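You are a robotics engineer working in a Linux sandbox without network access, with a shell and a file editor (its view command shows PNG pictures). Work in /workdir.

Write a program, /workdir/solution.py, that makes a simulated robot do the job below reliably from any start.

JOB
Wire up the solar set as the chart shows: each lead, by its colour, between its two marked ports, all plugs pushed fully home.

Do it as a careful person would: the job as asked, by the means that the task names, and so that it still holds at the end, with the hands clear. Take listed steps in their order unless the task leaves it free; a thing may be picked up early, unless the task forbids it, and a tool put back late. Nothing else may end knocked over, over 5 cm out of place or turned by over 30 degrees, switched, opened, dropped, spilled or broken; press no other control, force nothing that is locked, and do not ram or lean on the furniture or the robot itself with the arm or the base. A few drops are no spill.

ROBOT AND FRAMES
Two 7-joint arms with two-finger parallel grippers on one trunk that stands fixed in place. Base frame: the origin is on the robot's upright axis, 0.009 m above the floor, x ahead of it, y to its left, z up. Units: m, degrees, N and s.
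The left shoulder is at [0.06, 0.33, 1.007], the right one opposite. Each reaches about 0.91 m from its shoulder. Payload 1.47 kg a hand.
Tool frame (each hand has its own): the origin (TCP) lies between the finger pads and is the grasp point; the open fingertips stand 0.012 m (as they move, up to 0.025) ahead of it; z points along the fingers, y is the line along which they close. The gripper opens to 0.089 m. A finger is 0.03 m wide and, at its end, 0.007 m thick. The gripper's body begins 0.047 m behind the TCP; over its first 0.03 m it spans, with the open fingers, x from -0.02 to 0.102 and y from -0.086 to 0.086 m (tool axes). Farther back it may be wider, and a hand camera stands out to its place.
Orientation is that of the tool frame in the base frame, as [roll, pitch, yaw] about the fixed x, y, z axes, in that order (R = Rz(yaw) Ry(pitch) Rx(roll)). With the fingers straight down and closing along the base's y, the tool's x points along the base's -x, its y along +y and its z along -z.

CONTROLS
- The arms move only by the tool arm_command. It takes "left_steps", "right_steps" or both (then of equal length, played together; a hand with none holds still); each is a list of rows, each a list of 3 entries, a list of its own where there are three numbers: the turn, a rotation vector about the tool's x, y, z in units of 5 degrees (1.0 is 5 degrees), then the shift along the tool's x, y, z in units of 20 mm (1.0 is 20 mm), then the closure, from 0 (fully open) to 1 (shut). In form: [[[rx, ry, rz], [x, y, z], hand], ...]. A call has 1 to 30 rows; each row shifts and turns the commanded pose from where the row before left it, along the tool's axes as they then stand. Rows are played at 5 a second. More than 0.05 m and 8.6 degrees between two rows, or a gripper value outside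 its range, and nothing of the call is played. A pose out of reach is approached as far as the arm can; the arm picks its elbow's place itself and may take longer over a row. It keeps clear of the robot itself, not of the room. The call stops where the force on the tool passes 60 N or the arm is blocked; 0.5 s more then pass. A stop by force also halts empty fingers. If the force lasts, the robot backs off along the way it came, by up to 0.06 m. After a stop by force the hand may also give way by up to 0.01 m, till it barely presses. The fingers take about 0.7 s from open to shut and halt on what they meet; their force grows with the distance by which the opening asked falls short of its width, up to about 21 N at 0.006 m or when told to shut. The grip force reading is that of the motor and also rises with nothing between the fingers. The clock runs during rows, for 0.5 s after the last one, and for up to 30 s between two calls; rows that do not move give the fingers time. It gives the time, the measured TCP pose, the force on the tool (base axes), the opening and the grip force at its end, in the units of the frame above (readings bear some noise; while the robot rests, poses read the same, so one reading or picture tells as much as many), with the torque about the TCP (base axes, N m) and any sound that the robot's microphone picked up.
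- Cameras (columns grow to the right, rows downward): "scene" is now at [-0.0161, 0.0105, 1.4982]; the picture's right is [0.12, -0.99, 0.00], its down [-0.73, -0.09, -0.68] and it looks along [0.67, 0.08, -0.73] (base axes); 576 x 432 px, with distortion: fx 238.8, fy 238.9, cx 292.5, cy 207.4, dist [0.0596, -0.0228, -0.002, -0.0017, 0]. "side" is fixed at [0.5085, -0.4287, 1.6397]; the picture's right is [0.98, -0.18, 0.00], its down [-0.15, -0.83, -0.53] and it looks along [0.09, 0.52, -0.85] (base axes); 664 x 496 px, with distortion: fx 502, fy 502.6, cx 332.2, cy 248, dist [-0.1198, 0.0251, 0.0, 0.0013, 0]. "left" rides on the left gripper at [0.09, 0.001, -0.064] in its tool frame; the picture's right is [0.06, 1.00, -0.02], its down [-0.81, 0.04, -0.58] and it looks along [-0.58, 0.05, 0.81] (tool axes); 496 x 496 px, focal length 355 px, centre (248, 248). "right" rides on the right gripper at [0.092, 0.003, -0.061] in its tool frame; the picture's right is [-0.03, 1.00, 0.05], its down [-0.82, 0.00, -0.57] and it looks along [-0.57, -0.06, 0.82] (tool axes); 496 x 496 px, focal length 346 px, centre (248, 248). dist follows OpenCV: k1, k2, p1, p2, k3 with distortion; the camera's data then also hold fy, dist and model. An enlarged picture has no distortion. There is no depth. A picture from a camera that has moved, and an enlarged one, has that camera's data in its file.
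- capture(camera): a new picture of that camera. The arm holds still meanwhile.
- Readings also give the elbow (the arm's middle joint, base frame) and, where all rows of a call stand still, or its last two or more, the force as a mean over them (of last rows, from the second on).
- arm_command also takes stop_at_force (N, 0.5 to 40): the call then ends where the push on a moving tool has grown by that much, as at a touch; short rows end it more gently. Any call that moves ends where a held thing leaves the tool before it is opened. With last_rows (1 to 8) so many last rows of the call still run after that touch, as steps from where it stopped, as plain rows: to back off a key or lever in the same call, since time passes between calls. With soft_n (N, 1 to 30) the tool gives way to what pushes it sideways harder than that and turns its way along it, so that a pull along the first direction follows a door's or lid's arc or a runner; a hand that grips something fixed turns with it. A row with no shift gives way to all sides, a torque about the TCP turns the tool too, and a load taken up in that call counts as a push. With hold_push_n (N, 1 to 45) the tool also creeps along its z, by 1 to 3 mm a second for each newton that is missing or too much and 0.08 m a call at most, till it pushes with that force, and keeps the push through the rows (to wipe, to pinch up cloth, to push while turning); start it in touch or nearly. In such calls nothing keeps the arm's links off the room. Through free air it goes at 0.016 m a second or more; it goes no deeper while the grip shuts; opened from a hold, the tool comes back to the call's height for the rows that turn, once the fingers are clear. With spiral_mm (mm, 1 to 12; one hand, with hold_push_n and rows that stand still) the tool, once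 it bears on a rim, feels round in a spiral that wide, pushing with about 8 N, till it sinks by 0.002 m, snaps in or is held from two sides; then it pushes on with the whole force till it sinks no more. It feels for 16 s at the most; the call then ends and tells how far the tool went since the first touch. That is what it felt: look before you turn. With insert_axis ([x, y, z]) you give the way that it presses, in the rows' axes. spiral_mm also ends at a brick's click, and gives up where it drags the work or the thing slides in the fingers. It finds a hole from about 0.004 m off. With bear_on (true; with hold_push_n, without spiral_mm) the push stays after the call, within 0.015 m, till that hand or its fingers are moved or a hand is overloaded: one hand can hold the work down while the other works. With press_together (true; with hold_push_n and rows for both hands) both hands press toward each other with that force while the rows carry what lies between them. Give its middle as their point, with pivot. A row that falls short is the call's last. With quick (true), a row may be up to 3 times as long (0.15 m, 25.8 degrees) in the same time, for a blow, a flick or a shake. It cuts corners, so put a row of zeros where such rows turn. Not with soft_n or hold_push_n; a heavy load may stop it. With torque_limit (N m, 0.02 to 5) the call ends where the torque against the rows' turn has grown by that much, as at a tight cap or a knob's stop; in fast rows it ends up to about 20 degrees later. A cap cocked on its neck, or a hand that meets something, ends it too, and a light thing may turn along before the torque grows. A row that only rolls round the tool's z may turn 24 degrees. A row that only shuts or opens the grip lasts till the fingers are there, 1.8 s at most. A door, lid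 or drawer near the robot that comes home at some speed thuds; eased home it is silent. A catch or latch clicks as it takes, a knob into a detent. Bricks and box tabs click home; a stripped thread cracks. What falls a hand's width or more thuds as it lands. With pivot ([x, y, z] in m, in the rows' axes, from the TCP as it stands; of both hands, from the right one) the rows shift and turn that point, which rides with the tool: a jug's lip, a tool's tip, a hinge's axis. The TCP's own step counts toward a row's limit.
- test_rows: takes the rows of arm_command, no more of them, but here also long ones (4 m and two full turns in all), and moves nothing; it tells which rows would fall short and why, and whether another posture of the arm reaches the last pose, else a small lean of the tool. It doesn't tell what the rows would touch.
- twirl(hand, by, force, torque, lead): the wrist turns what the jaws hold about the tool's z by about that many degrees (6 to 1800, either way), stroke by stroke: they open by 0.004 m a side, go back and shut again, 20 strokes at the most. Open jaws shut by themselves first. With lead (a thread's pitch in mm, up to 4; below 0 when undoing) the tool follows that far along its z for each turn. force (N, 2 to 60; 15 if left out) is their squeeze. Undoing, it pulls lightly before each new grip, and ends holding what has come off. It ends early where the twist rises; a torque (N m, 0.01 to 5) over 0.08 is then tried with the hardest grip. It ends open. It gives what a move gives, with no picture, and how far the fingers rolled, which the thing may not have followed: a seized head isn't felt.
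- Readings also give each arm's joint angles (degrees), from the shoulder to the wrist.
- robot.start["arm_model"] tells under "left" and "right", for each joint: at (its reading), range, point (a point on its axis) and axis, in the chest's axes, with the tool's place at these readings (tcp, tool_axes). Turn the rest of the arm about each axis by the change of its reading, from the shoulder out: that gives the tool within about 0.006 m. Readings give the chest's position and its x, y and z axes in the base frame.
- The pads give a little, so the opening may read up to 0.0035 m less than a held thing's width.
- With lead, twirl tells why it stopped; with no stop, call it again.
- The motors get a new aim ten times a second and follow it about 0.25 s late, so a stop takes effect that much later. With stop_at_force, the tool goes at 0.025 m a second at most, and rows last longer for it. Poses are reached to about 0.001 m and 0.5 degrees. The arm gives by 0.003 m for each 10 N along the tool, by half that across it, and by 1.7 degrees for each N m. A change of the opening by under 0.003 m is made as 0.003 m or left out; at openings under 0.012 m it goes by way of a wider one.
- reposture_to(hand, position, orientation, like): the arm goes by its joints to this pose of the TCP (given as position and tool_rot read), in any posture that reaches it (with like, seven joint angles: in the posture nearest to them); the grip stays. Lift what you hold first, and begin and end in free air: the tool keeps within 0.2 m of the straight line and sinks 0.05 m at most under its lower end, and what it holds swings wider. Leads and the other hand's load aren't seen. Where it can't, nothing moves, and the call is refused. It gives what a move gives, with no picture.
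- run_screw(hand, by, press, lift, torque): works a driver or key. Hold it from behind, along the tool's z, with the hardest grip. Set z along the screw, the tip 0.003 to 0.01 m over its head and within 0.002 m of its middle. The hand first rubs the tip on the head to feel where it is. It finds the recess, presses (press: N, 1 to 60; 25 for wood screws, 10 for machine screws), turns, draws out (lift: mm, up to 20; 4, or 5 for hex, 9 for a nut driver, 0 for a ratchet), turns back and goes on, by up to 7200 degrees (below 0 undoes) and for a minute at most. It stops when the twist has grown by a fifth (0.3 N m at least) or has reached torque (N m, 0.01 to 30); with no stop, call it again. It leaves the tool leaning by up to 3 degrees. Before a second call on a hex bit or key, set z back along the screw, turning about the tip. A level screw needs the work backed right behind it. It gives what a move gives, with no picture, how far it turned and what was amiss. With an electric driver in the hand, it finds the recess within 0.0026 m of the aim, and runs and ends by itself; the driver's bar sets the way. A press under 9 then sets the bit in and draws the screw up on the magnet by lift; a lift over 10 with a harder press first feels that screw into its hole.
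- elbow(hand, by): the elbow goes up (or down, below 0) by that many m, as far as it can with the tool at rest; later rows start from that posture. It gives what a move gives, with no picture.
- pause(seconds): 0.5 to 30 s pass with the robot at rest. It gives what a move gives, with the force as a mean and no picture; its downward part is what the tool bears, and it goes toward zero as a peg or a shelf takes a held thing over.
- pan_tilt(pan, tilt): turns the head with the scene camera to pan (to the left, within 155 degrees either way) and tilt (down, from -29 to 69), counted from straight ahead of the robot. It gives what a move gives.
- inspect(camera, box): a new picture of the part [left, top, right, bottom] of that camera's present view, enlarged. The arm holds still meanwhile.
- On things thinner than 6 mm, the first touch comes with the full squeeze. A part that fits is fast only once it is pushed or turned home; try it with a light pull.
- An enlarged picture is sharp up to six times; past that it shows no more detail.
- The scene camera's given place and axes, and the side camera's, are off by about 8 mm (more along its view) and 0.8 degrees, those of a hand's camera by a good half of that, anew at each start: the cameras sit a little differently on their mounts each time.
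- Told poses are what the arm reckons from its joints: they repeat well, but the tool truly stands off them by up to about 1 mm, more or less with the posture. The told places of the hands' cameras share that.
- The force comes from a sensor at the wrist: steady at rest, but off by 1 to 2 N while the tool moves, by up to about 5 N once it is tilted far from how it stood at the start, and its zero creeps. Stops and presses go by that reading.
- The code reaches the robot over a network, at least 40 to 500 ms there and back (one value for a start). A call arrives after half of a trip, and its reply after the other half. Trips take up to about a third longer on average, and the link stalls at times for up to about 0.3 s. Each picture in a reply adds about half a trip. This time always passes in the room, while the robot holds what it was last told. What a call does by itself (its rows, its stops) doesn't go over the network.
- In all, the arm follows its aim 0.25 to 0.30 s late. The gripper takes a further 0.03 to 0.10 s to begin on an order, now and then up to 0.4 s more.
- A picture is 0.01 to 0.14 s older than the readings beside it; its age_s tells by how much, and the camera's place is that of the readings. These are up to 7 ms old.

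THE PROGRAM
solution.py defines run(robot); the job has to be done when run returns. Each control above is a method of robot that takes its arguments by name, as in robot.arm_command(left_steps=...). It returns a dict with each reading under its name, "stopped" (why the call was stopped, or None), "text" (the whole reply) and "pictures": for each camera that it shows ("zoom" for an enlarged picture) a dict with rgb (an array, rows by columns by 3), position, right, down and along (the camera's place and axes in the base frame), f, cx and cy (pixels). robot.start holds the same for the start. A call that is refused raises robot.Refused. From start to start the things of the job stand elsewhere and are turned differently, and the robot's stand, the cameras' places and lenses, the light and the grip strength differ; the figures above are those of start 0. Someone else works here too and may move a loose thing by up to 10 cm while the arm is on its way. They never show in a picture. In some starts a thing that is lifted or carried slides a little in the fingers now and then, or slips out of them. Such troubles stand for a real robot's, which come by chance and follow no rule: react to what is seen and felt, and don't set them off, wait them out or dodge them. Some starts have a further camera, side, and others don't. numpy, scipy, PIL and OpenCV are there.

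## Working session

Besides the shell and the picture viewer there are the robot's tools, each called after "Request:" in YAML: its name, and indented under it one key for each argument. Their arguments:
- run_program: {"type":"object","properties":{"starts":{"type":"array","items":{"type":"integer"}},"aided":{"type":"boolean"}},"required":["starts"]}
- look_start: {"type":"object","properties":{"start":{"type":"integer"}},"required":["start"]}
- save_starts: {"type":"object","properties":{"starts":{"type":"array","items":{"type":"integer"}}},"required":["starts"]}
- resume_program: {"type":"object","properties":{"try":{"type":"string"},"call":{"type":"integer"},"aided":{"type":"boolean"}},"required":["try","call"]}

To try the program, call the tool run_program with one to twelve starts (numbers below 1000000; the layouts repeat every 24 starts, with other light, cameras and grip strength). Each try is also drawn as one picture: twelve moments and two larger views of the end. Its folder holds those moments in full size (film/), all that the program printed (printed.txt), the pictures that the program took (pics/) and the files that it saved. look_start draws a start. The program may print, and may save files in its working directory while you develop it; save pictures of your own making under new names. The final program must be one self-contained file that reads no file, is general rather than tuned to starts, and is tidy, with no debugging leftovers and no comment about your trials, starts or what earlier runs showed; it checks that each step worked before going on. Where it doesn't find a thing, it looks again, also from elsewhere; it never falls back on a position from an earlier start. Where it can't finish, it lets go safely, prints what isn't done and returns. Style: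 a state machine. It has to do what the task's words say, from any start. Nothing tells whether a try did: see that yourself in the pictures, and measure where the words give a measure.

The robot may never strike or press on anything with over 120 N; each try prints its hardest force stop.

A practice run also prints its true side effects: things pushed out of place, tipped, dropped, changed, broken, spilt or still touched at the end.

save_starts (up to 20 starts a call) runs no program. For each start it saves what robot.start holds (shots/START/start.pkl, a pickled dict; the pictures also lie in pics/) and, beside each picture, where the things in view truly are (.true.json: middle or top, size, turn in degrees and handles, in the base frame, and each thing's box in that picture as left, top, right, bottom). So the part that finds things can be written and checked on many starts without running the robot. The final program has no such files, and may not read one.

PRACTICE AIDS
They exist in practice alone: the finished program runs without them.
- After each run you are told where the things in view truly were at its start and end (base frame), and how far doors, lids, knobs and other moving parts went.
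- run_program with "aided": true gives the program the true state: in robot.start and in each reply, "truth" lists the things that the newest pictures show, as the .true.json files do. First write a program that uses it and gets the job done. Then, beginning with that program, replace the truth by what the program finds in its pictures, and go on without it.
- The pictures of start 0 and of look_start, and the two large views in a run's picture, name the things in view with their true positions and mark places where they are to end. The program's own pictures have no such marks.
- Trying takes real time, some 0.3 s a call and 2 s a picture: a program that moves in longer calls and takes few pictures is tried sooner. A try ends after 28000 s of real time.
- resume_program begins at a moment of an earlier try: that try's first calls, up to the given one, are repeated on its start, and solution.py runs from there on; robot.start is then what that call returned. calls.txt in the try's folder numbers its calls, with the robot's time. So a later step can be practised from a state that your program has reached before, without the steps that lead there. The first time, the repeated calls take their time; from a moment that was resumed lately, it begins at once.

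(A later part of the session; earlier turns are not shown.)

```bash
cd /workdir && cat src/70_*.py | head -520
```

```text
# ---------------------------------------------------------------- the state machine

MOST_ATTEMPTS = 20          # for one port, pulling its lead into the open included
HARDEST_PUSH = 44.0         # N
DROOP = {'round': 1.0, 'usb_a': 0.1, 'usb_c': 0.0}     # mm by which the tip of a held plug hangs low
# For each new grip on a plug, the tries: mm left of and over the port, and the most N with which to bear on its rim.
# Each push on the rim lifts the tip between the fingers a little.
AIMS = [[(0, 0, 12), (0, 1.0, 10), (0, -2.8, 10), (0, 1.4, 10), (0, -5.4, 10)],
        [(0, 0, 16), (1.6, -0.8, 10), (-1.6, -1.4, 10), (0, -3.6, 10), (0, -0.8, 24)],
        [(0, 0, 32), (0, -4, 20)]]


@dataclass(eq=False)
class Errand:
    """The plug that is being dealt with."""
    port: Port
    grip: Grip
    plug: Plug = None
    hold: np.ndarray = None      # where the fingers are to take hold
    dragged: str = ''            # for a drag: the colour of the lead that is to be moved
    drag: tuple = None           # and the shift and turn that it is to get
    shoulder: np.ndarray = None  # of a held plug: the middle of its body's front, in tool axes
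    askew: bool = False          # and whether it sits turned between the fingers
    socket: np.ndarray = None    # where the held plug is to meet its port
    missed: bool = False         # its tip has met the rim
    snapped: bool = False        # it has been heard to snap home
    gap: float = 0.0             # between the body of a plug in its port and the device's face
    presses: int = 0             # that the plug has got from behind

    @property
    def arm(self):
        return self.grip.arm


class Wiring:
    """Each state is a method that does one step, checks it and returns the next state."""

    def __init__(self, robot):
        self.bench = Bench(robot)
        self.errand = None
        self.view = None
        self.loose = {}          # for each colour, its plugs that lie on the table
        self.cords = {}          # and, once it is plugged in, its lead from there on
        self.failures = []       # errands that went wrong
        self.crowded = set()     # ports whose plugs have had no room for the fingers since a lead was last moved
        self.to_check = []       # ports whose plugs are to be looked at next
        self.checked = set()     # ports that have been looked at since a lead was last moved
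        self.further_looks = 0
        self.dice = np.random.default_rng(0)

    def run(self):
        state = self.find_ports
        while state:
            DBG.log('>>', state.__name__, self.errand and (str(self.errand.port), self.errand.arm.name) if state.__name__ in ('take_plug', 'drag_lead') else '')  # DBG
            try:
                state = state()
            except (Setback, self.bench.robot.Refused) as setback:
                DBG.log('SETBACK', setback)  # DBG
                if not self.errand:
                    print(f'Giving up: {setback}.')
                state = self.recover if self.errand else self.finish if state != self.finish else None

    # ------------------------------------------------------------ looking and choosing

    def find_ports(self):
        self.bench.find_ports()
        return self.read_chart

    def read_chart(self):
        self.bench.read_chart()
        return self.measure_row

    def measure_row(self):
        """Measures the outermost ports from close by, which also lines up the head's camera."""
        bench = self.bench
        by_place = sorted(bench.ports, key=lambda port: bench.left_of(port.point))
        for end in (by_place[:4], by_place[:-5:-1]):
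            for port in end:
                pose = socket_pose(bench, port)
                with contextlib.suppress(Setback):
                    bench.measure(max(bench.arms, key=lambda arm: arm.kinematics.comfort(*pose)), port)
                    break
                DBG.log('SETBACK measure_row', port)  # DBG
        if not any(port.as_seen_by for port in bench.ports):
            raise Setback('no port could be measured')
        return self.survey

    def survey(self):
        self.errand = None
        return self.take_stock(self.bench.survey())

    def look_again(self):
        """Looks from a hand for a lead that the head has found no way to take."""
        bench = self.bench
        ports = [port for port in bench.ports if not port.filled]
        rounds, which = divmod(self.further_looks, len(ports))
        self.further_looks += 1
        left = np.clip(bench.left_of(ports[which].point) + (0, 0.15, -0.15)[rounds % 3], -0.3, 0.3)
        with contextlib.suppress(Setback):
            return self.take_stock(bench.survey_by_hand(left))
        return self.survey

    def take_stock(self, view):
        """Finds the leads in a view of the table; a loose plug too many casts doubt on those that are plugged in."""
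        self.view = view
        for colour in COLOURS:
            plugs = view.plugs(colour)
            filled = [port for port in self.bench.ports if port.colour == colour and port.filled]
            self.loose[colour] = plugs[:2 - len(filled)]
            if sum(plug.score > 0.85 for plug in plugs) + len(filled) > 2:
                self.to_check += [port for port in filled if port not in self.checked.union(self.to_check)]
            if filled:
                self.cords[colour] = view.hanging_cord(colour, [port.point for port in filled], self.loose[colour])
        DBG.survey(self)  # DBG
        return self.next_check if self.to_check else self.choose

    def open_ports(self, colour):
        return [port for port in self.bench.ports if port.colour == colour and not port.filled]

    def partner(self, port):
        return next(other for other in self.bench.ports if other.colour == port.colour and other is not port)

    def lead_ends(self, colour):
        """For each open port of a lead: the port, its plug, and the lead from that end on."""
        ports, plugs = self.open_ports(colour), self.loose[colour]
        if len(ports) < 2:
            cords = [self.cords[colour][::-1]] * len(ports)
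        else:
            cords = [self.view.cord(colour, plug.point(BODY_LENGTH / 2)) for plug in plugs] or [self.view.cord(colour)]
            cords = (cords + [cords[0][::-1]])[:2]
        ends = [(plug, cord) if plug else self.unseen_end(colour, cord)
                for plug, cord in itertools.zip_longest(plugs, cords) if plug or len(cord) > 4]
        if colour == 'black' and len(plugs) == 2:
            ports.sort(key=lambda port: PLUG_SIZES[port.kind][0])
            ends.sort(key=lambda end: end[0].width)
        else:
            ports.sort(key=lambda port: self.bench.left_of(port.point))
            ends.sort(key=lambda end: self.bench.left_of(end[0].middle))
        return [(port, *end) for port, end in zip(ports, ends)]

    def unseen_end(self, colour, cord):
        """The likely plug at the beginning of a cord, and the cord with what may hang over the table's edge."""
        if self.bench.table_margin(cord[0]) < 0.015:
            cord = np.vstack([cord[0] + np.outer(np.arange(12, 0, -1) * CORD_STEP, unit(cord[0] - cord[4])), cord])
        return end_plug(colour, cord[::4]), cord

    def choose(self):
        """Picks a plug to pull out of a corner before other leads cover it, or else the easiest to plug in."""
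        bench, errands = self.bench, []
        for port, plug, cord in (end for colour in COLOURS for end in self.lead_ends(colour)):
            if port.attempts < MOST_ATTEMPTS:
                errands += (self.plug_errands(port, plug, cord)
                            or self.drag_errands(port, plug, cord) + self.clearing_errands(port, plug))
        DBG.log('choose', [(e.port.colour, e.port.label, e.arm.name[0], 'T' if not e.dragged else 'P' if e.plug else e.dragged[:3], round(float(e.grip.cost), 1)) for e in errands])  # DBG
        if errands:
            self.errand = min(errands, key=lambda errand: errand.grip.cost + 0.4 * errand.port.attempts)
            self.errand.port.attempts += 1
            self.checked.clear()
            return self.drag_lead if self.errand.dragged else self.measure_port
        if self.further_looks < 8 and any(not port.filled and port.attempts < MOST_ATTEMPTS for port in bench.ports):
            return self.look_again
        self.to_check = sorted((port for port in bench.ports if port.filled and port not in self.checked),
                               key=lambda port: (port.plugged_by.side, bench.left_of(port.point)))
        return self.next_check if self.to_check else self.finish

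    def plug_errands(self, port, plug, cord):
        """Ways to take a plug straight to its port."""
        errands = []
        for arm in self.bench.arms:
            failures = self.failures_at(port, arm, plug.middle)
            grip = failures < 2 and port not in self.crowded and plug_grip(self.bench, self.view, arm, plug, port)
            if grip:
                doubts = 2 * (failures + port.missed_by.count(arm)) + (not self.bench.sightings[arm])
                grip.cost += self.order_cost(port) + self.aftermath(port, plug, cord) + doubts
                errands.append(Errand(port, grip, plug, plug.middle))
        return errands

    def failures_at(self, port, arm, place, dragged=''):
        return sum((errand.port, errand.arm, errand.dragged) == (port, arm, dragged)
                   and level_distance(errand.hold, place) < 0.02 for errand in self.failures)

    def order_cost(self, port):
        """Higher for a lead that will hang around others which are not yet done."""
        low, high = sorted(self.bench.left_of(end.point) for end in (port, self.partner(port)))
        return 6 * len({other.colour for other in self.bench.ports
                        if not other.filled and low < self.bench.left_of(other.point) < high})

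    def aftermath(self, port, plug, cord):
        """Higher for a move that shoves slack across the table, buries the other end or covers other plugs."""
        bench, outward, partner = self.bench, -ahead(self.bench.heading), self.partner(port)
        far_end, cost = partner.point, -2.0       # a lead that is fast at one end only may spring off the table
        if not partner.filled and len(cord) > 30:
            links = cord[:14:-4]
            drawn = trailed(links, at_height(port.point + outward * 0.075 - links[-1], 0))
            before, after = (resting_cost(bench, self.view, end_plug(port.colour, line), partner)
                             for line in (links, drawn))
            slack = level_distance(plug.middle, cord[-1]) - level_distance(port.point + outward * 0.07, cord[-1])
            far_end, cost = drawn[0], 20 * max(slack - 0.05, 0) + 0.5 * np.clip(after - before, 0, 5)
        bow = 0.17 if partner.filled else 0.11
        corners = [port.point, port.point + outward * bow, far_end + outward * bow * partner.filled, far_end]
        t = np.linspace(0, 1, 40)[:, None]
        curve = np.hstack([(1 - t) ** 3, 3 * t * (1 - t) ** 2, 3 * t ** 2 * (1 - t), t ** 3]) @ corners
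        return cost + 3.5 * hindrance(curve, self.other_plugs(port.colour))

    def other_plugs(self, *colours):
        return [plug for colour in COLOURS if colour not in colours for plug in self.loose[colour]]

    def chance(self, port):
        """A random cost that grows with the attempts, so that what has not helped is not done over and over."""
        return self.dice.random() * 0.2 * port.attempts

    def drag_errands(self, port, plug, cord):
        """Ways to take hold of a lead near a plug that cannot be taken where it lies, and to move it."""
        bench, partner, chance = self.bench, self.partner(port), functools.partial(self.chance, port)
        holds = [(cord[:i + 1], heading_of(cord[i - 2] - cord[i + 2]), CORD_WIDTH)
                 for i in range(9 if plug.score else 3, len(cord) - 8, 2) if cord[i, 2] < bench.table + 0.015]
        if len(cord) > 8:
            body = plug.point(np.array([BODY_LENGTH / 2, -2 * MM]))
            holds.insert(0, (body, plug.heading, PLUG_SIZES[port.kind][0]))
        grips = []
        for tail, heading, thickness in holds:
            if len(tail) > 44 and len(grips) > 2:
                break
            grip = drag_grip(bench, self.view, bench.arms, port.colour, tail[-1], heading, thickness)
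            if grip:
                grip.cost += 1.2 + len(tail) / 12 + chance()
                grip.cost += 2 * self.failures_at(port, grip.arm, tail[-1], port.colour)
                grips.append((grip, tail))
        cornered = bench.table_margin(plug.middle) < 0 or plug.score and not any(
            plug_grip(bench, self.view, arm, plug, port) for arm in bench.arms)
        errands = []
        for grip, tail in sorted(grips, key=lambda option: option[0].cost)[:3]:
            cost, *drag = best_drag(bench, self.view, port, tail, cord[len(tail) + 1:],
                                    partner.point if partner.filled else None, self.other_plugs(port.colour), chance)
            if cornered and port.attempts < 5 and grip.crowd < CROWDED:
                grip.cost = (grip.cost + cost) / 5 - 3
            else:
                grip.cost += cost + self.order_cost(port)
            if cost < np.inf:
                errands.append(Errand(port, grip, plug if len(tail) == 2 else None, tail[-1], port.colour, drag))
        return errands

    def clearing_errands(self, port, plug):
        """Ways to move other leads off a plug."""
        bench, chance, errands = self.bench, functools.partial(self.chance, port), []
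        for colour in other_colours(port.colour):
            line = self.cords[colour] if len(self.open_ports(colour)) < 2 else self.view.cord(colour)
            if len(line) < 20 or hindrance(line, [plug]) < 1:
                continue
            options = [(drag_grip(bench, self.view, bench.arms, colour, line[i], heading_of(line[i - 2] - line[i + 2]),
                                  CORD_WIDTH), i) for i in range(10, len(line) - 10, 2)
                       if level_distance(line[i], plug.middle) < 0.07]
            for grip, i in sorted((option for option in options if option[0]), key=lambda option: option[0].cost)[:5]:
                cost, *drag = best_clearing(bench, line, i, plug, self.other_plugs(colour, port.colour), chance)
                grip.cost += 5 + cost + 2 * self.failures_at(port, grip.arm, line[i], colour) + self.order_cost(port)
                if cost < np.inf:
                    errands.append(Errand(port, grip, None, line[i], colour, drag))
        return errands

    # ------------------------------------------------------------ handling a lead

    def lower_onto(self, grip, onward, highest):
        """Brings the open fingers down until they touch, `highest` over the table at most; gives that height."""
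        bench, arm = self.bench, grip.arm
        if not bench.fly(arm, grip.position + UP * 0.05, grip.axes, grip.opening, [(grip.position, grip.axes)] + onward):
            raise Setback(f'the {arm.name} arm cannot follow the way')
        if arm.move(grip.position + UP * 0.016, stop_at_force=5):
            arm.settle(arm.aim, 0.7 * MM)
            arm.move(arm.aim - UP * 0.022, stride=1.2 * MM, stop_at_force=3)
        touch = (arm.position + arm.axes @ HEEL)[2]
        DBG.log('touch', (touch - self.bench.table) * 1000, touch, arm.force, bool(arm.stopped))  # DBG
        if not arm.stopped or touch - bench.table > highest:
            raise Setback('the fingers did not come down on the table')
        rise = max(bench.table + CORD_WIDTH - touch, 0.5 * MM) if grip.raised else 0.0
        arm.move(at_height(arm.aim, arm.position[2] + HEEL_GAP + rise))
        return touch

    def drag_lead(self):
        """Takes hold of a lead and moves it, so that a plug comes to lie in the open."""
        bench, errand, arm, colour = self.bench, self.errand, self.errand.arm, self.errand.dragged
        bench.see_to_camera(arm, errand.port.attempts)
        hold = errand.hold
        axes = tool_axes(heading_of(errand.grip.axes[:, 0]), 35)
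        if errand.plug:
            view, plug = self.look_at_plug(axes)
            holds = [(plug.point(along * MM), plug.heading, max(plug.width, 0.011)) for along in (-4, 4, 10)]
        else:
            view = bench.look_down(arm, colour, hold, axes)
            cord = view.cord(colour)
            holds = [(cord[i], heading_of(cord[i - 2] - cord[i + 2]), CORD_WIDTH) for i in range(2, len(cord) - 2)
                     if level_distance(cord[i], hold) < 0.014]
            DBG.near(self, view, [])  # DBG
        grips = [(drag_grip(bench, view, [arm], colour, *hold), *hold) for hold in holds]
        grips = [option for option in grips if option[0]]
        if not grips:
            raise Setback(f'the {colour} lead cannot be taken where it was seen')
        grip, point, heading, _ = min(grips, key=lambda option: option[0].cost + 10 * level_distance(option[1], hold))
        errand.grip = grip
        shift, turn = errand.drag
        skew = wrap(2 * (heading_of(grip.axes[:, 0]) - heading)) / 2
        swing = Rotation.from_euler('z', np.clip(turn - skew, -55, 55), degrees=True).as_matrix()
        goal = point + shift + swing @ (grip.position - point) + UP * (3 * MM + CORD_WIDTH * grip.raised)
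        axes = swing @ grip.axes
        while bench.clearance(goal, axes, grip.opening) < 8 * MM:
            goal -= ahead(bench.heading) * 5 * MM
        lift = UP * 0.014
        way = [(grip.position + lift, grip.axes), ((grip.position + goal) / 2 + lift, grip.axes), (goal + lift, axes)]
        DBG.log('drag', colour, bool(errand.plug), grip.raised, bench.in_row_measures(point), bench.in_row_measures(point + shift), 'turn %.0f skew %.0f tilt %.0f crowd %.0f' % (turn, skew, np.degrees(np.arccos(-grip.axes[2, 2])), grip.crowd))  # DBG
        self.lower_onto(grip, way, 9 * MM)
        arm.set_opening(0)
        DBG.log('drag width', arm.width, arm.force)  # DBG
        if arm.width < 0.8 * MM:
            raise Setback(f'the fingers missed the {colour} lead')
        arm.move(arm.aim + UP * 3 * MM)
        if not arm.follow(way, stop_at_force=7):
            raise Setback(f'the {colour} lead did not come along')
        arm.move(goal, stop_at_force=3)
        self.let_go(arm, grip.opening)
        self.crowded.clear()
        self.failures = [failure for failure in self.failures if failure.dragged or failure.port is not errand.port]
        self.failures.append(errand)    # should the lead spring back to this place, another way is better
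        return self.survey

    def look_at_plug(self, axes):
        """A close view of the errand's plug, and the plug as it lies now."""
        arm, plug = self.errand.arm, self.errand.plug
        aside = tool_axes(heading_of(plug.middle - arm.kinematics.shoulder), 15)
        for pose in ((axes, 0.23), (aside, 0.32)):
            view = self.bench.look_down(arm, plug.colour, plug.middle, *pose)
            near = [found for found in view.plugs(plug.colour) if level_distance(found.middle, plug.middle) < 0.03]
            DBG.near(self, view, near)  # DBG
            if near:
                return view, near[0]
        raise Setback(f'the {plug.colour} plug is no longer where it was seen')

    def let_go(self, arm, opening):
        """Opens the fingers and draws them up from among the cords, shaking off any that clings to them."""
        arm.set_opening(opening)
        start, axes = arm.aim, arm.aim_axes
        clear = start + (UP - axes[:, 2]) * 0.015
        if self.bench.clearance(clear, axes, opening) < min(self.bench.clearance(start, axes, opening), 3 * MM):
            clear = start + UP * 0.025
        for side in (0, 0.02, -0.02):
            low = clear + leftward(self.bench.heading) * side - ahead(self.bench.heading) * abs(side)
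            high = at_height(low - ahead(self.bench.heading) * 0.01, max(low[2], self.bench.table + 0.13))
            if arm.follow([(low, axes), (high, axes)], stop_at_force=9):
                return
            arm.set_opening(0.035)

    # ------------------------------------------------------------ plugging in

    def measure_port(self):
        arm, port, partner = self.errand.arm, self.errand.port, self.partner(self.errand.port)
        if port.missed_by.count(arm) > 1:
            self.bench.sightings[arm].clear()
        self.bench.measure(arm, port)
        if partner.kind != port.kind and not partner.filled:    # the plug may turn out to be the one for that port
            with contextlib.suppress(Setback):
                self.bench.measure(arm, partner)
        return self.take_plug

    def carrying_way(self, grip, port):
        """From a grip up, out from the devices and over the other plugs to a stand before the port."""
        stand = socket_pose(self.bench, port, 0.04, 0.02)
        start = grip.position - ahead(heading_of(grip.axes[:, 0])) * DRAW_BACK * grip.crossed
        lifted = at_height(start, stand[0][2])
        clear = lifted - ahead(self.bench.heading) * max(0.085 - self.bench.out_of(lifted), 0)
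        return [(start + UP * HEEL_GAP, grip.axes), (lifted, grip.axes), (clear, grip.axes), stand]

    def take_plug(self):
        bench, errand, arm = self.bench, self.errand, self.errand.arm
        view, plug = self.look_at_plug(errand.grip.axes)
        errand.plug = plug
        grip = plug_grip(bench, view, arm, plug, errand.port)
        if not grip or grip.crowd > CROWDED:
            DBG.log('crowd', grip and grip.crowd)  # DBG
            if grip:
                self.crowded.add(errand.port)
                errand.port.attempts -= 1
                DBG.log('SETBACK no room')  # DBG
                return self.survey
            self.failures.append(errand)
            raise Setback(f'the {arm.name} hand cannot get at the {plug.colour} plug')
        errand.grip = grip
        way = self.carrying_way(grip, errand.port)
        table = self.lower_onto(grip, way + [socket_pose(bench, errand.port, -0.015)],
                                (2.2 if len(bench.touches) > 1 else 4.5) * MM)
        error = self.seat_in_fingers(table)
        if grip.crossed:
            self.draw_back()
            if not (errand.port.springy or self.view.sheet.read(self.view.hanging, plug.middle)[0] > 0.5):
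                errand.port.springy = True
                arm.set_opening(grip.opening)       # a plug that lay on a cord sinks level
                error = self.seat_in_fingers(table)
                errand.port.springy = False
        DBG.log('width', arm.width, plug.width, plug.length, plug.score, arm.force, grip.cost, grip.crowd, grip.crossed)  # DBG
        DBG.inhand(self, 'shut')  # DBG
        self.check_hold(error)
        bench.touches.append(table)
        bench.update_row()
        return self.carry_plug

    def draw_back(self):
        """Slides the plug between the fingers back from under another lead, or off it."""
        grip, arm = self.errand.grip, self.errand.arm
        goal = arm.aim - ahead(heading_of(grip.axes[:, 0])) * DRAW_BACK
        arm.move(arm.aim + UP * 1.5 * MM)
        if not arm.move(goal + UP * 1.5 * MM, stop_at_force=8):
            raise Setback(f'the {self.errand.port.colour} plug is caught')
        arm.move(goal)

    def seat_in_fingers(self, table):
        """Grips the plug on the table, anew if need be; gives how much too far it sticks out of the fingers."""
        grip, arm = self.errand.grip, self.errand.arm
        error = self.shut_on_plug(table)
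        for _ in range(2):
            if abs(error) > 2 * MM or self.errand.askew:
                arm.set_opening(grip.opening)
                arm.move(arm.aim + ahead(heading_of(grip.axes[:, 0])) * error, stride=2 * MM, stop_at_force=10)
                error = self.shut_on_plug(table)
        return error

    def shut_on_plug(self, table):
        """Shuts the fingers on the plug on the table; gives how much too far it sticks out of them."""
        errand, arm, partner = self.errand, self.errand.arm, self.partner(self.errand.port)
        arm.set_opening(0)
        if plug_kind(partner.colour, arm.width) != errand.port.kind and not partner.filled:
            errand.port = partner if arm in partner.as_seen_by else errand.port
        self.check_width()
        shoulder = arm.position + arm.axes @ HEEL + ahead(heading_of(arm.axes[:, 2])) * SHOULDER_LEAD
        errand.shoulder = arm.axes.T @ (at_height(shoulder, table + PLUG_SIZES[errand.port.kind][1] / 2) - arm.position)
        return self.sight_shoulder()

    def sight_shoulder(self):
        """Looks by how much the held plug sticks out of the fingers farther than it should."""
        errand, arm = self.errand, self.errand.arm
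        heading, guess = heading_of(arm.axes[:, 2]), arm.position + arm.axes @ errand.shoulder
        view = arm.camera.enlarge_about(guess, 0.025)
        guess = arm.position + arm.axes @ errand.shoulder
        shoulder, skew = held_shoulder(view, errand.port.colour, arm.width, guess, heading)
        errand.shoulder, errand.askew = arm.axes.T @ (shoulder - arm.position), abs(skew) > 4
        DBG.log('hold', (shoulder - guess) @ ahead(heading) * 1000, arm.width, errand.shoulder[1] * -1000, skew)  # DBG
        return (arm.axes @ (errand.shoulder - HEEL)) @ ahead(heading) - SHOULDER_LEAD

    def check_width(self):
        port, width = self.errand.port, self.errand.arm.width
        if abs(width / PLUG_SIZES[port.kind][0] - 1) > 0.15 or plug_kind(port.colour, width) != port.kind:
            DBG.log('bad width', width)  # DBG
            raise Setback(f'the fingers are not shut on the {port.colour} plug alone')

    def check_hold(self, error=None):
        """The fingers have to hold the right plug alone, and it has to stand clear of their toes."""
        self.check_width()
        if not -3 * MM < (self.sight_shoulder() if error is None else error) < 4 * MM or self.errand.askew:
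            raise Setback(f'the {self.errand.port.colour} plug does not sit well in the fingers')

    def carry_plug(self):
        errand, arm = self.errand, self.errand.arm
        arm.move(arm.aim + UP * 4 * MM)
        if not arm.follow(self.carrying_way(errand.grip, errand.port)[1:], stop_at_force=8):
            raise Setback(f'the {errand.port.colour} plug did not come along')
        DBG.inhand(self, 'carried')  # DBG
        self.check_hold()
        return self.line_up

    def line_up(self):
        """Looks at the port from where the held plug was looked at, so that the camera's errors cancel."""
        errand, arm, heading = self.errand, self.errand.arm, self.bench.heading
        errand.socket = errand.port.as_seen_by[arm]
        view = arm.camera.enlarge_about(errand.socket, 0.025)
        pixel = sight_port(view, errand.port, errand.socket, heading, 5 * MM)
        if pixel is not None:
            aside = (view.on_plane(pixel, errand.socket, ahead(heading)) - errand.socket) @ leftward(heading)
            DBG.log('aside', errand.port.kind, aside * 1000, (view.on_plane(pixel, errand.socket, ahead(heading)) - errand.socket)[2] * 1000, errand.shoulder[1] * -1000)  # DBG
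            errand.socket = errand.socket + leftward(heading) * aside * (abs(aside) < 4 * MM)
        else: DBG.log('aside', errand.port.kind, 'none')  # DBG
        arm.aim, arm.aim_axes = arm.position, arm.axes
        return self.push_plug

    def push_plug(self):
        """Pushes the held plug home; where its tip meets the rim, it tries again a little higher or lower."""
        bench, errand, arm, port = self.bench, self.errand, self.errand.arm, self.errand.port
        inward, axes, tip = ahead(bench.heading), tool_axes(bench.heading, TILT), PLUG_SIZES[port.kind][2]

        def gap(position):
            return (errand.socket - position - axes @ errand.shoulder) @ inward

        def enough(force, gain):
            on_rim, toe_on_face = gap(arm.position) > tip - 2.3 * MM and gain < 0.4 * MM, gap(arm.position) < -3 * MM
            return force > (most_on_rim if on_rim else 25 if toe_on_face else HARDEST_PUSH)

        for left, up, most_on_rim in AIMS[len(port.missed_by) % len(AIMS)]:
            before = (errand.socket - axes @ errand.shoulder - inward * (tip + 3 * MM)
                      + (leftward(bench.heading) * left + UP * (up + DROOP[port.kind])) * MM)
            slack = arm.aim - arm.position
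            arm.follow([(at_height(before - inward * 3 * MM + slack, arm.aim[2]), axes), (before + slack, axes)], 0.006)
            arm.settle(before, 0.3 * MM)
            DBG.begin(port, gap)  # DBG
            reached = arm.push(inward, enough)
            DBG.log('pushed', gap(reached) * 1000, arm.heard)  # DBG
            if not arm.heard_snap() and gap(reached) < tip - 3.5 * MM:
                self.sight_shoulder()
            if arm.heard_snap() or gap(reached) < tip - 3.5 * MM:
                port.filled, port.plugged_by, port.plug_length = True, arm, errand.plug.length
                self.crowded.clear()
                self.let_go(arm, arm.width + 0.01)
                DBG.inhand(self, 'left')  # DBG
                return self.check_plug
            errand.missed = True
            arm.move(before - inward * 6 * MM, stride=2 * MM)
            self.check_hold()
        raise Setback(f'the {port.colour} plug did not go into {port}')

    # ------------------------------------------------------------ seeing that the plugs are home

    def next_check(self):
        self.errand = None
        if not self.to_check:
```

```bash
cd /workdir && sed -n 520,640p src/70_*.py; cat src/60_*.py
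```

```text
        if not self.to_check:
            return self.survey
        port = self.to_check.pop()
        port.plugged_by.heard.clear()
        self.errand = Errand(port, Grip(port.plugged_by, *socket_pose(self.bench, port), 0.026))
        return self.check_plug

    def check_plug(self):
        """Looks from above how far the plug in a port stands off the device's face."""
        bench, errand, arm, port = self.bench, self.errand, self.errand.arm, self.errand.port
        self.checked.add(port)
        snapped = arm.heard_snap()
        port.home = port.home or snapped
        rear = Plug(port.colour, port.as_seen_by[arm] - ahead(bench.heading) * port.plug_length, bench.heading)
        view = bench.look_down(arm, port.colour, rear.middle, tool_axes(bench.heading, TILT))
        DBG.near(self, view, [])  # DBG
        body = view.area([port.colour], rear.middle, rear.heading, range(-2, 14), range(-4, 5))
        gap = view.body_end(rear, -1, -3 * MM, 8 * MM)
        unmoved, errand.gap = errand.presses and abs(gap - errand.gap) < MM, gap
        port.filled = snapped and body > 60 or not bench.shows_empty(arm, port)
        DBG.log('gap', port, port.filled, body, gap * 1000, snapped)  # DBG
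        seen = port.filled and (body > 60 or port.colour == 'black')
        if snapped or errand.presses:
            errand.snapped |= snapped
            port.home = seen and gap < (4 if errand.snapped and unmoved else 2.5 if snapped else 1.2) * MM
            port.plug_length += gap * port.home
        else:
            port.home = port.home and seen and gap < (1.2 if any(a.heard_pop for a in bench.arms) else 2.5) * MM
        bench.update_row()
        if port.home or not port.filled:
            return self.next_check
        return self.press_plug if errand.presses < 2 else self.pull_plug

    def reach_around(self, position, axes):
        """Brings the open fingers down around a plug that is in its port, and shuts them."""
        arm, port = self.errand.arm, self.errand.port
        if not (self.bench.fly(arm, position + UP * 0.03, axes, 0.026, [(position, axes)])
                and arm.move(position, stop_at_force=5)):
            raise Setback(f'the fingers cannot get at the plug in {port}')
        arm.settle(position)
        arm.set_opening(0)
        DBG.log('boot', arm.width, arm.force)  # DBG
        if arm.width < 2 * MM:
            port.filled = port.home = False
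            raise Setback(f'there is no plug in {port}')

    def press_plug(self):
        """Shuts the toes of the fingers on the plug's boot and pushes its body with them."""
        errand, arm, port = self.errand, self.errand.arm, self.errand.port
        inward, axes = ahead(self.bench.heading), tool_axes(self.bench.heading, TILT)
        toe = port.as_seen_by[arm] - inward * (port.plug_length + errand.gap + 2.5 * MM)
        self.reach_around(toe - axes @ TOE, axes)
        DBG.begin(port, lambda p: (toe - axes @ TOE - p) @ inward)  # DBG
        arm.push(inward, lambda force, gain: force > HARDEST_PUSH)
        DBG.log('pressed', (arm.position + arm.axes @ TOE - toe) * 1000, arm.heard)  # DBG
        self.let_go(arm, 0.022)
        errand.presses += 1
        return self.check_plug

    def pull_plug(self):
        """Takes hold of a plug that will not go home, to lay it down and begin afresh."""
        port = self.errand.port
        if port.attempts < MOST_ATTEMPTS:
            self.reach_around(*socket_pose(self.bench, port, self.errand.gap))
            port.filled = False
            self.bench.update_row()
        raise Setback(f'the {port.colour} plug does not go home in {port}')

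    # ------------------------------------------------------------ setbacks and the end

    def lay_down(self, errand):
        """Puts what the fingers hold on the table; from the height of the ports, on a free spot close by."""
        bench, arm = self.bench, errand.arm
        heel, axes = arm.aim + arm.aim_axes @ HEEL, arm.aim_axes
        if heel[2] > bench.table + 0.025:
            heading = heading_of(axes[:, 0])
            spots = [bench.spot(bench.left_of(heel) + left, out)
                     for left in (0, 0.03, -0.03, 0.06, -0.06) for out in (0.06, 0.09, 0.12)]
            spot = min(spots, key=lambda spot: 8 * level_distance(spot, heel) + resting_cost(
                bench, self.view, Plug(errand.port.colour, spot + ahead(heading) * 0.012, heading), errand.port))
            arm.move(arm.aim - ahead(bench.heading) * max(0.06 - bench.out_of(heel), 0), stop_at_force=30)
            high = max(arm.aim[2], bench.table + 0.085)
            arm.follow([(at_height(arm.aim, high), axes), (at_height(spot - axes @ HEEL, high), axes)], stop_at_force=8)
        arm.move(at_height(arm.aim, bench.table - (axes @ HEEL)[2] + 2 * MM), stop_at_force=5)

    def recover(self):
        """Lays down whatever the hand holds and takes the hand away."""
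        errand, arm = self.errand, self.errand.arm
        self.errand = None
        if errand.hold is not None:
            self.failures.append(errand)
        if errand.missed:
            errand.port.missed_by.append(arm)
        if arm.closure == 1 and arm.width > MM:
            self.lay_down(errand)
        if arm.aim[2] < self.bench.table + 0.1:
            self.let_go(arm, max(arm.width + 0.01 * (arm.closure == 1), 0.02))
        return self.next_check

    def finish(self):
        for port in self.bench.ports:
            if not port.home:
                print(f'Not done: the {port.colour} lead is not home in {port}.')
        for arm in self.bench.arms:
            self.bench.park(arm)
        DBG.end(self)  # DBG


def run(robot):
    Wiring(robot).run()


# ---------------------------------------------------------------- planning grips

SHOULDER_LEAD = 24.5 * MM   # of a held plug's body ahead of the heel, so that the toe stays off the face
HEEL_GAP = 0.5 * MM         # between the heel and the table while the fingers shut
DRAW_BACK = 0.035           # by which a plug is drawn out from under, or off, another lead
CROWDED = 25                # square mm of other leads under the fingers that rule out a grip


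@dataclass(eq=False)
class Grip:
    arm: Arm
    position: np.ndarray    # of the TCP with the fingers on the table
    axes: np.ndarray
    opening: float
    cost: float = 0.0
    crowd: float = 0.0      # square mm of other leads under the fingers
    crossed: bool = False   # another lead passes over or under the plug's front
    raised: bool = False    # the fingers are to shut above the cords that lie beside a plug


def socket_pose(bench, port, out=0.0, up=0.0):
    """About where the hand stands with a plug's body that far out from its port and over it."""
    axes = tool_axes(bench.heading, TILT)
    return port.point - ahead(bench.heading) * (SHOULDER_LEAD + out) + UP * (up - 5 * MM) - axes @ HEEL, axes


def plug_pose(bench, plug, skew=0.0):
    """The hand's pose to take a plug from behind; the pads turn a plug that lies askew to them."""
    axes = tool_axes(plug.heading + skew, TILT)
    heel = plug.point(plug.length / 2 - SHOULDER_LEAD) + leftward(plug.heading) * -4 * MM * np.radians(skew)
    return at_height(heel, bench.table) - axes @ HEEL, axes


def plug_grip(bench, view, arm, plug, port):
    """The best grip with which this arm can take a plug straight to its port, or None."""
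    others, width = other_colours(plug.colour), PLUG_SIZES[port.kind][0]
    if plug.colour == 'black':
        width = float(np.clip(plug.width, width, 17 * MM))
    area = functools.partial(view.area, point=plug.middle, heading=plug.heading, alongs=range(-20, -3))
    crossed = area(others, alongs=range(-3, 30), lefts=range(-11, 12)) > 8
    draws = [np.zeros(3), -ahead(plug.heading) * DRAW_BACK][:1 + crossed]
    if min(bench.table_margin(plug.point(-0.01) + draw) for draw in draws) < 2 * MM:
        return None
    beside = int((width + view.smear(plug.middle, leftward(plug.heading), 12 * MM)) / 2 / MM) + 3
    grips = []
    for skew, play in itertools.product((0, 10, -10, 20, -20), (11 * MM, 6.5 * MM)):
        position, axes = plug_pose(bench, plug, skew)
        opening = width + play + 0.25 * MM * abs(skew)
        poses = [(position + draw, axes) for draw in draws]
        comfort = min(arm.kinematics.comfort(*pose) for pose in poses + [socket_pose(bench, port, -0.015)])
        if comfort > 0 and min(bench.clearance(*pose, opening) for pose in poses) > 3 * MM:
            half = int(opening / 2 / MM) + 8
            crowd = area(others, lefts=range(-half, half + 1)) + sum(
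                area([plug.colour], lefts=side) for side in (range(beside, half), range(1 - half, 1 - beside)))
            cost = abs(skew) / 20 + (play < 10 * MM) * 0.5 + min(crowd / 20, 3) + crossed + max(0.08 - comfort, 0) * 25
            grips.append(Grip(arm, position, axes, opening, cost, crowd, crossed))
    return min(grips, key=lambda grip: grip.cost, default=None)


def drag_grip(bench, view, arms, colour, point, heading, thickness):
    """The best grip on a lead where it passes a point in this heading, or None.

    Close to the devices the hand only fits in askew; the heels then turn the lead as they shut."""
    if bench.table_margin(point) < 5 * MM:
        return None
    leans, on_plug = [(20, 0), (0, 0), (40, 0), (40, 20), (55, 20)], thickness > 2 * CORD_WIDTH
    if not on_plug:
        leans += [(45, 35), (45, 45), (55, 45), (55, 55)]
    grips = []
    for turn, side, (tilt, skew) in itertools.product((0, 180), (1, -1), leans):
        way, opening = heading + turn + side * skew, thickness + (13 + skew / 8) * MM
        axes = tool_axes(way, tilt)
        position = at_height(point - axes @ (HEEL if tilt else (HEEL + TOE) / 2), bench.table - (axes @ HEEL)[2])
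        if (side < 0 and skew == 0) or bench.clearance(position, axes, opening) < 3 * MM:
            continue
        half = int(opening / 2 / MM) + 9
        under = range(-17, 18, 2) if tilt == 0 else range(-6, 24, 2) if tilt == 20 else range(-10, 14, 2)
        crowd = view.area(other_colours(colour), point, way, under, range(-half, half + 1))
        raised = on_plug and crowd > 10
        unease = min(crowd / 60, 2) + 0.5 + tilt / 30 if raised else min(crowd / 20, 6) + abs(tilt - 20) / 60
        for arm in arms:
            comfort = arm.kinematics.comfort(position, axes)
            awkward = abs(wrap(way - heading_of(point - arm.kinematics.shoulder)))
            cost = unease + (skew / 45) ** 2 + max(0.08 - comfort, 0) * 25 + max(awkward - 90, 0) / 60
            if comfort > 0.01:
                grips.append(Grip(arm, position, axes, opening, cost, crowd, raised=raised))
    return min(grips, key=lambda grip: grip.cost, default=None)


def trailed(line, shift):
    """Where the points of a limp cord end up when its last point is drawn along a shift."""
    line = line.copy()
    lengths = np.linalg.norm(np.diff(line, axis=0), axis=1)
    for _ in range(8):
        line[-1] += shift / 8
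        for i in range(len(line) - 2, -1, -1):
            line[i] = line[i + 1] + unit(line[i] - line[i + 1]) * lengths[i]
    return line


def hindrance(line, plugs):
    """How much a cord along this line is in the way of the fingers that are to take these plugs."""
    cost = 0.0
    for plug in plugs:
        gaps = np.linalg.norm((line[:, None] - plug.point(np.array([0.005, -0.015, -0.04])))[..., :2], axis=-1).min(0)
        cost += np.max(np.clip(2 - gaps / 0.017, 0, 1) * (1, 1, 0.5))
    return float(cost)


def resting_cost(bench, view, plug, port):
    """How badly a place suits a plug that is to be taken from there to its port."""
    pose, socket = plug_pose(bench, plug), socket_pose(bench, port)
    comfort = max(min(arm.kinematics.comfort(*pose), arm.kinematics.comfort(*socket) * 10) for arm in bench.arms)
    crowd = view.area(other_colours(plug.colour), plug.middle, plug.heading, range(-28, 33, 3), range(-24, 25, 3))
    return (max(0.018 - bench.clearance(*pose, 0.025), 0) * 150 + max(0.04 - comfort, 0) * 100
            + max(0.045 - bench.table_margin(plug.middle), 0) * 150 + crowd / 70)


def end_plug(colour, line):
    """The plug with which a lead along this line begins."""
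    return Plug(colour, line[0] + unit(line[1] - line[0]) * BODY_LENGTH / 2, heading_of(line[0] - line[1]))


def following(line):
    """The share of a sideways move of a cord's first point that each of its points makes."""
    return np.clip(1 - np.arange(len(line)) * CORD_STEP / 0.25, 0, 1)[:, None]


def shoved(line, shift):
    """Where a springy cord ends up when its first point is shifted: it bends sideways, but passes a push on."""
    along = unit(line[min(40, len(line) - 1)] - line[0])
    push = along * max(shift @ along, 0)
    return line + push + following(line) * (shift - push)


def nears_edge(bench, line, moved):
    """Whether a move takes a cord to the table's edge, or the plug at its end close to it."""
    margin = np.where(np.arange(len(line)) < len(line) - 8, 0.006, 0.025)
    return np.any(bench.table_margin(moved) < np.minimum(bench.table_margin(line) - 2 * MM, margin))


def best_drag(bench, view, port, tail, rest, tether, others, chance):
    """Cost, shift and turn for the hand that holds the last point of a lead's tail, to bring its plug into the open.

    `rest` is the lead beyond the hold, `tether` the place where that is fast, if it is."""
    hold = tail[-1]
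    links = tail[np.unique(np.linspace(0, len(tail) - 1, max(len(tail) // 6, 2)).astype(int))]
    to_port = wrap(bench.heading - heading_of(links[0] - links[1]))
    hindrance_now = hindrance(np.vstack([tail, rest]), others)
    best = (np.inf, np.zeros(3), 0.0)
    for left, out in itertools.product(np.arange(-0.12, 0.121, 0.03), np.arange(0.055, 0.176, 0.02)):
        goal = at_height(bench.spot(bench.left_of(hold) + left, out), hold[2])
        shift = goal - hold
        if bench.table_margin(goal) < 0.02 or not 0.02 < np.linalg.norm(shift) < 0.135:
            continue
        if tether is not None and level_distance(goal, tether) > max(0.85 * len(rest) * CORD_STEP,
                                                                     level_distance(hold, tether)):
            continue
        limp, beyond = trailed(links, shift), shoved(rest, shift)
        slack = level_distance(beyond[-1], rest[-1])
        if tether is not None:      # the slack has nowhere to go but outward
            share = np.linspace(0, 1, len(rest))[:, None]
            beyond += (rest[-1] - beyond[-1]) * share - ahead(bench.heading) * 0.6 * slack * np.sin(np.pi * share)
        brushed = view.sheet.read(view.hanging, np.linspace(hold, goal, 12)).mean()
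        hugging = np.clip((0.045 - bench.out_of(limp)) / 0.03, 0, 1).sum()
        base = (np.linalg.norm(shift) * (6 + 50 * brushed) + 8 * slack + 0.7 * hugging
                + 1.5 * (hindrance(np.vstack([limp, beyond]), others) - hindrance_now) + chance())
        for turn in (0.0, float(np.clip(to_port, -35, 35))):
            stiff = goal + Rotation.from_euler('z', turn, degrees=True).apply(links - hold)
            swung = beyond + np.radians(turn) * np.cross(UP, beyond - goal) * following(rest)
            if (nears_edge(bench, rest, beyond) or nears_edge(bench, rest, swung)
                    or nears_edge(bench, tail[::-1], shoved(tail[::-1], shift))):
                continue
            cost = base + abs(turn) / 200
            for line in (stiff if len(tail) < 40 else limp, limp if len(tail) > 12 else links + shift):
                plug = end_plug(port.colour, line)
                cost += resting_cost(bench, view, plug, port) / 2 + level_distance(plug.middle, port.point)
            best = min(best, (cost, shift, turn), key=lambda option: option[0])
    return best


def best_clearing(bench, line, index, plug, others, chance):
    """Cost, shift and turn for the hand that holds a lead at one of its points, to take it off another's plug."""
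    bulge = np.exp(-0.5 * ((np.arange(len(line)) - index) * CORD_STEP / 0.06) ** 2)[:, None]
    across = heading_of(line[index + 2] - line[index - 2]) + 90
    best = (np.inf, np.zeros(3), 0.0)
    for turn, length in itertools.product((-30, 0, 30, 150, 180, 210), (0.035, 0.05)):
        shift = ahead(across + turn) * length
        moved = line + bulge * shift
        if bench.out_of(moved[index]) > 0.05 and not nears_edge(bench, line, moved):
            stretch = np.linalg.norm(np.diff(moved, axis=0), axis=1).sum() - (len(line) - 1) * CORD_STEP
            cost = 1.5 * hindrance(moved, [plug]) + hindrance(moved, others) - hindrance(line, others)
            best = min(best, (cost + 30 * max(stretch, 0) + chance(), shift, 0.0), key=lambda option: option[0])
    return best
```

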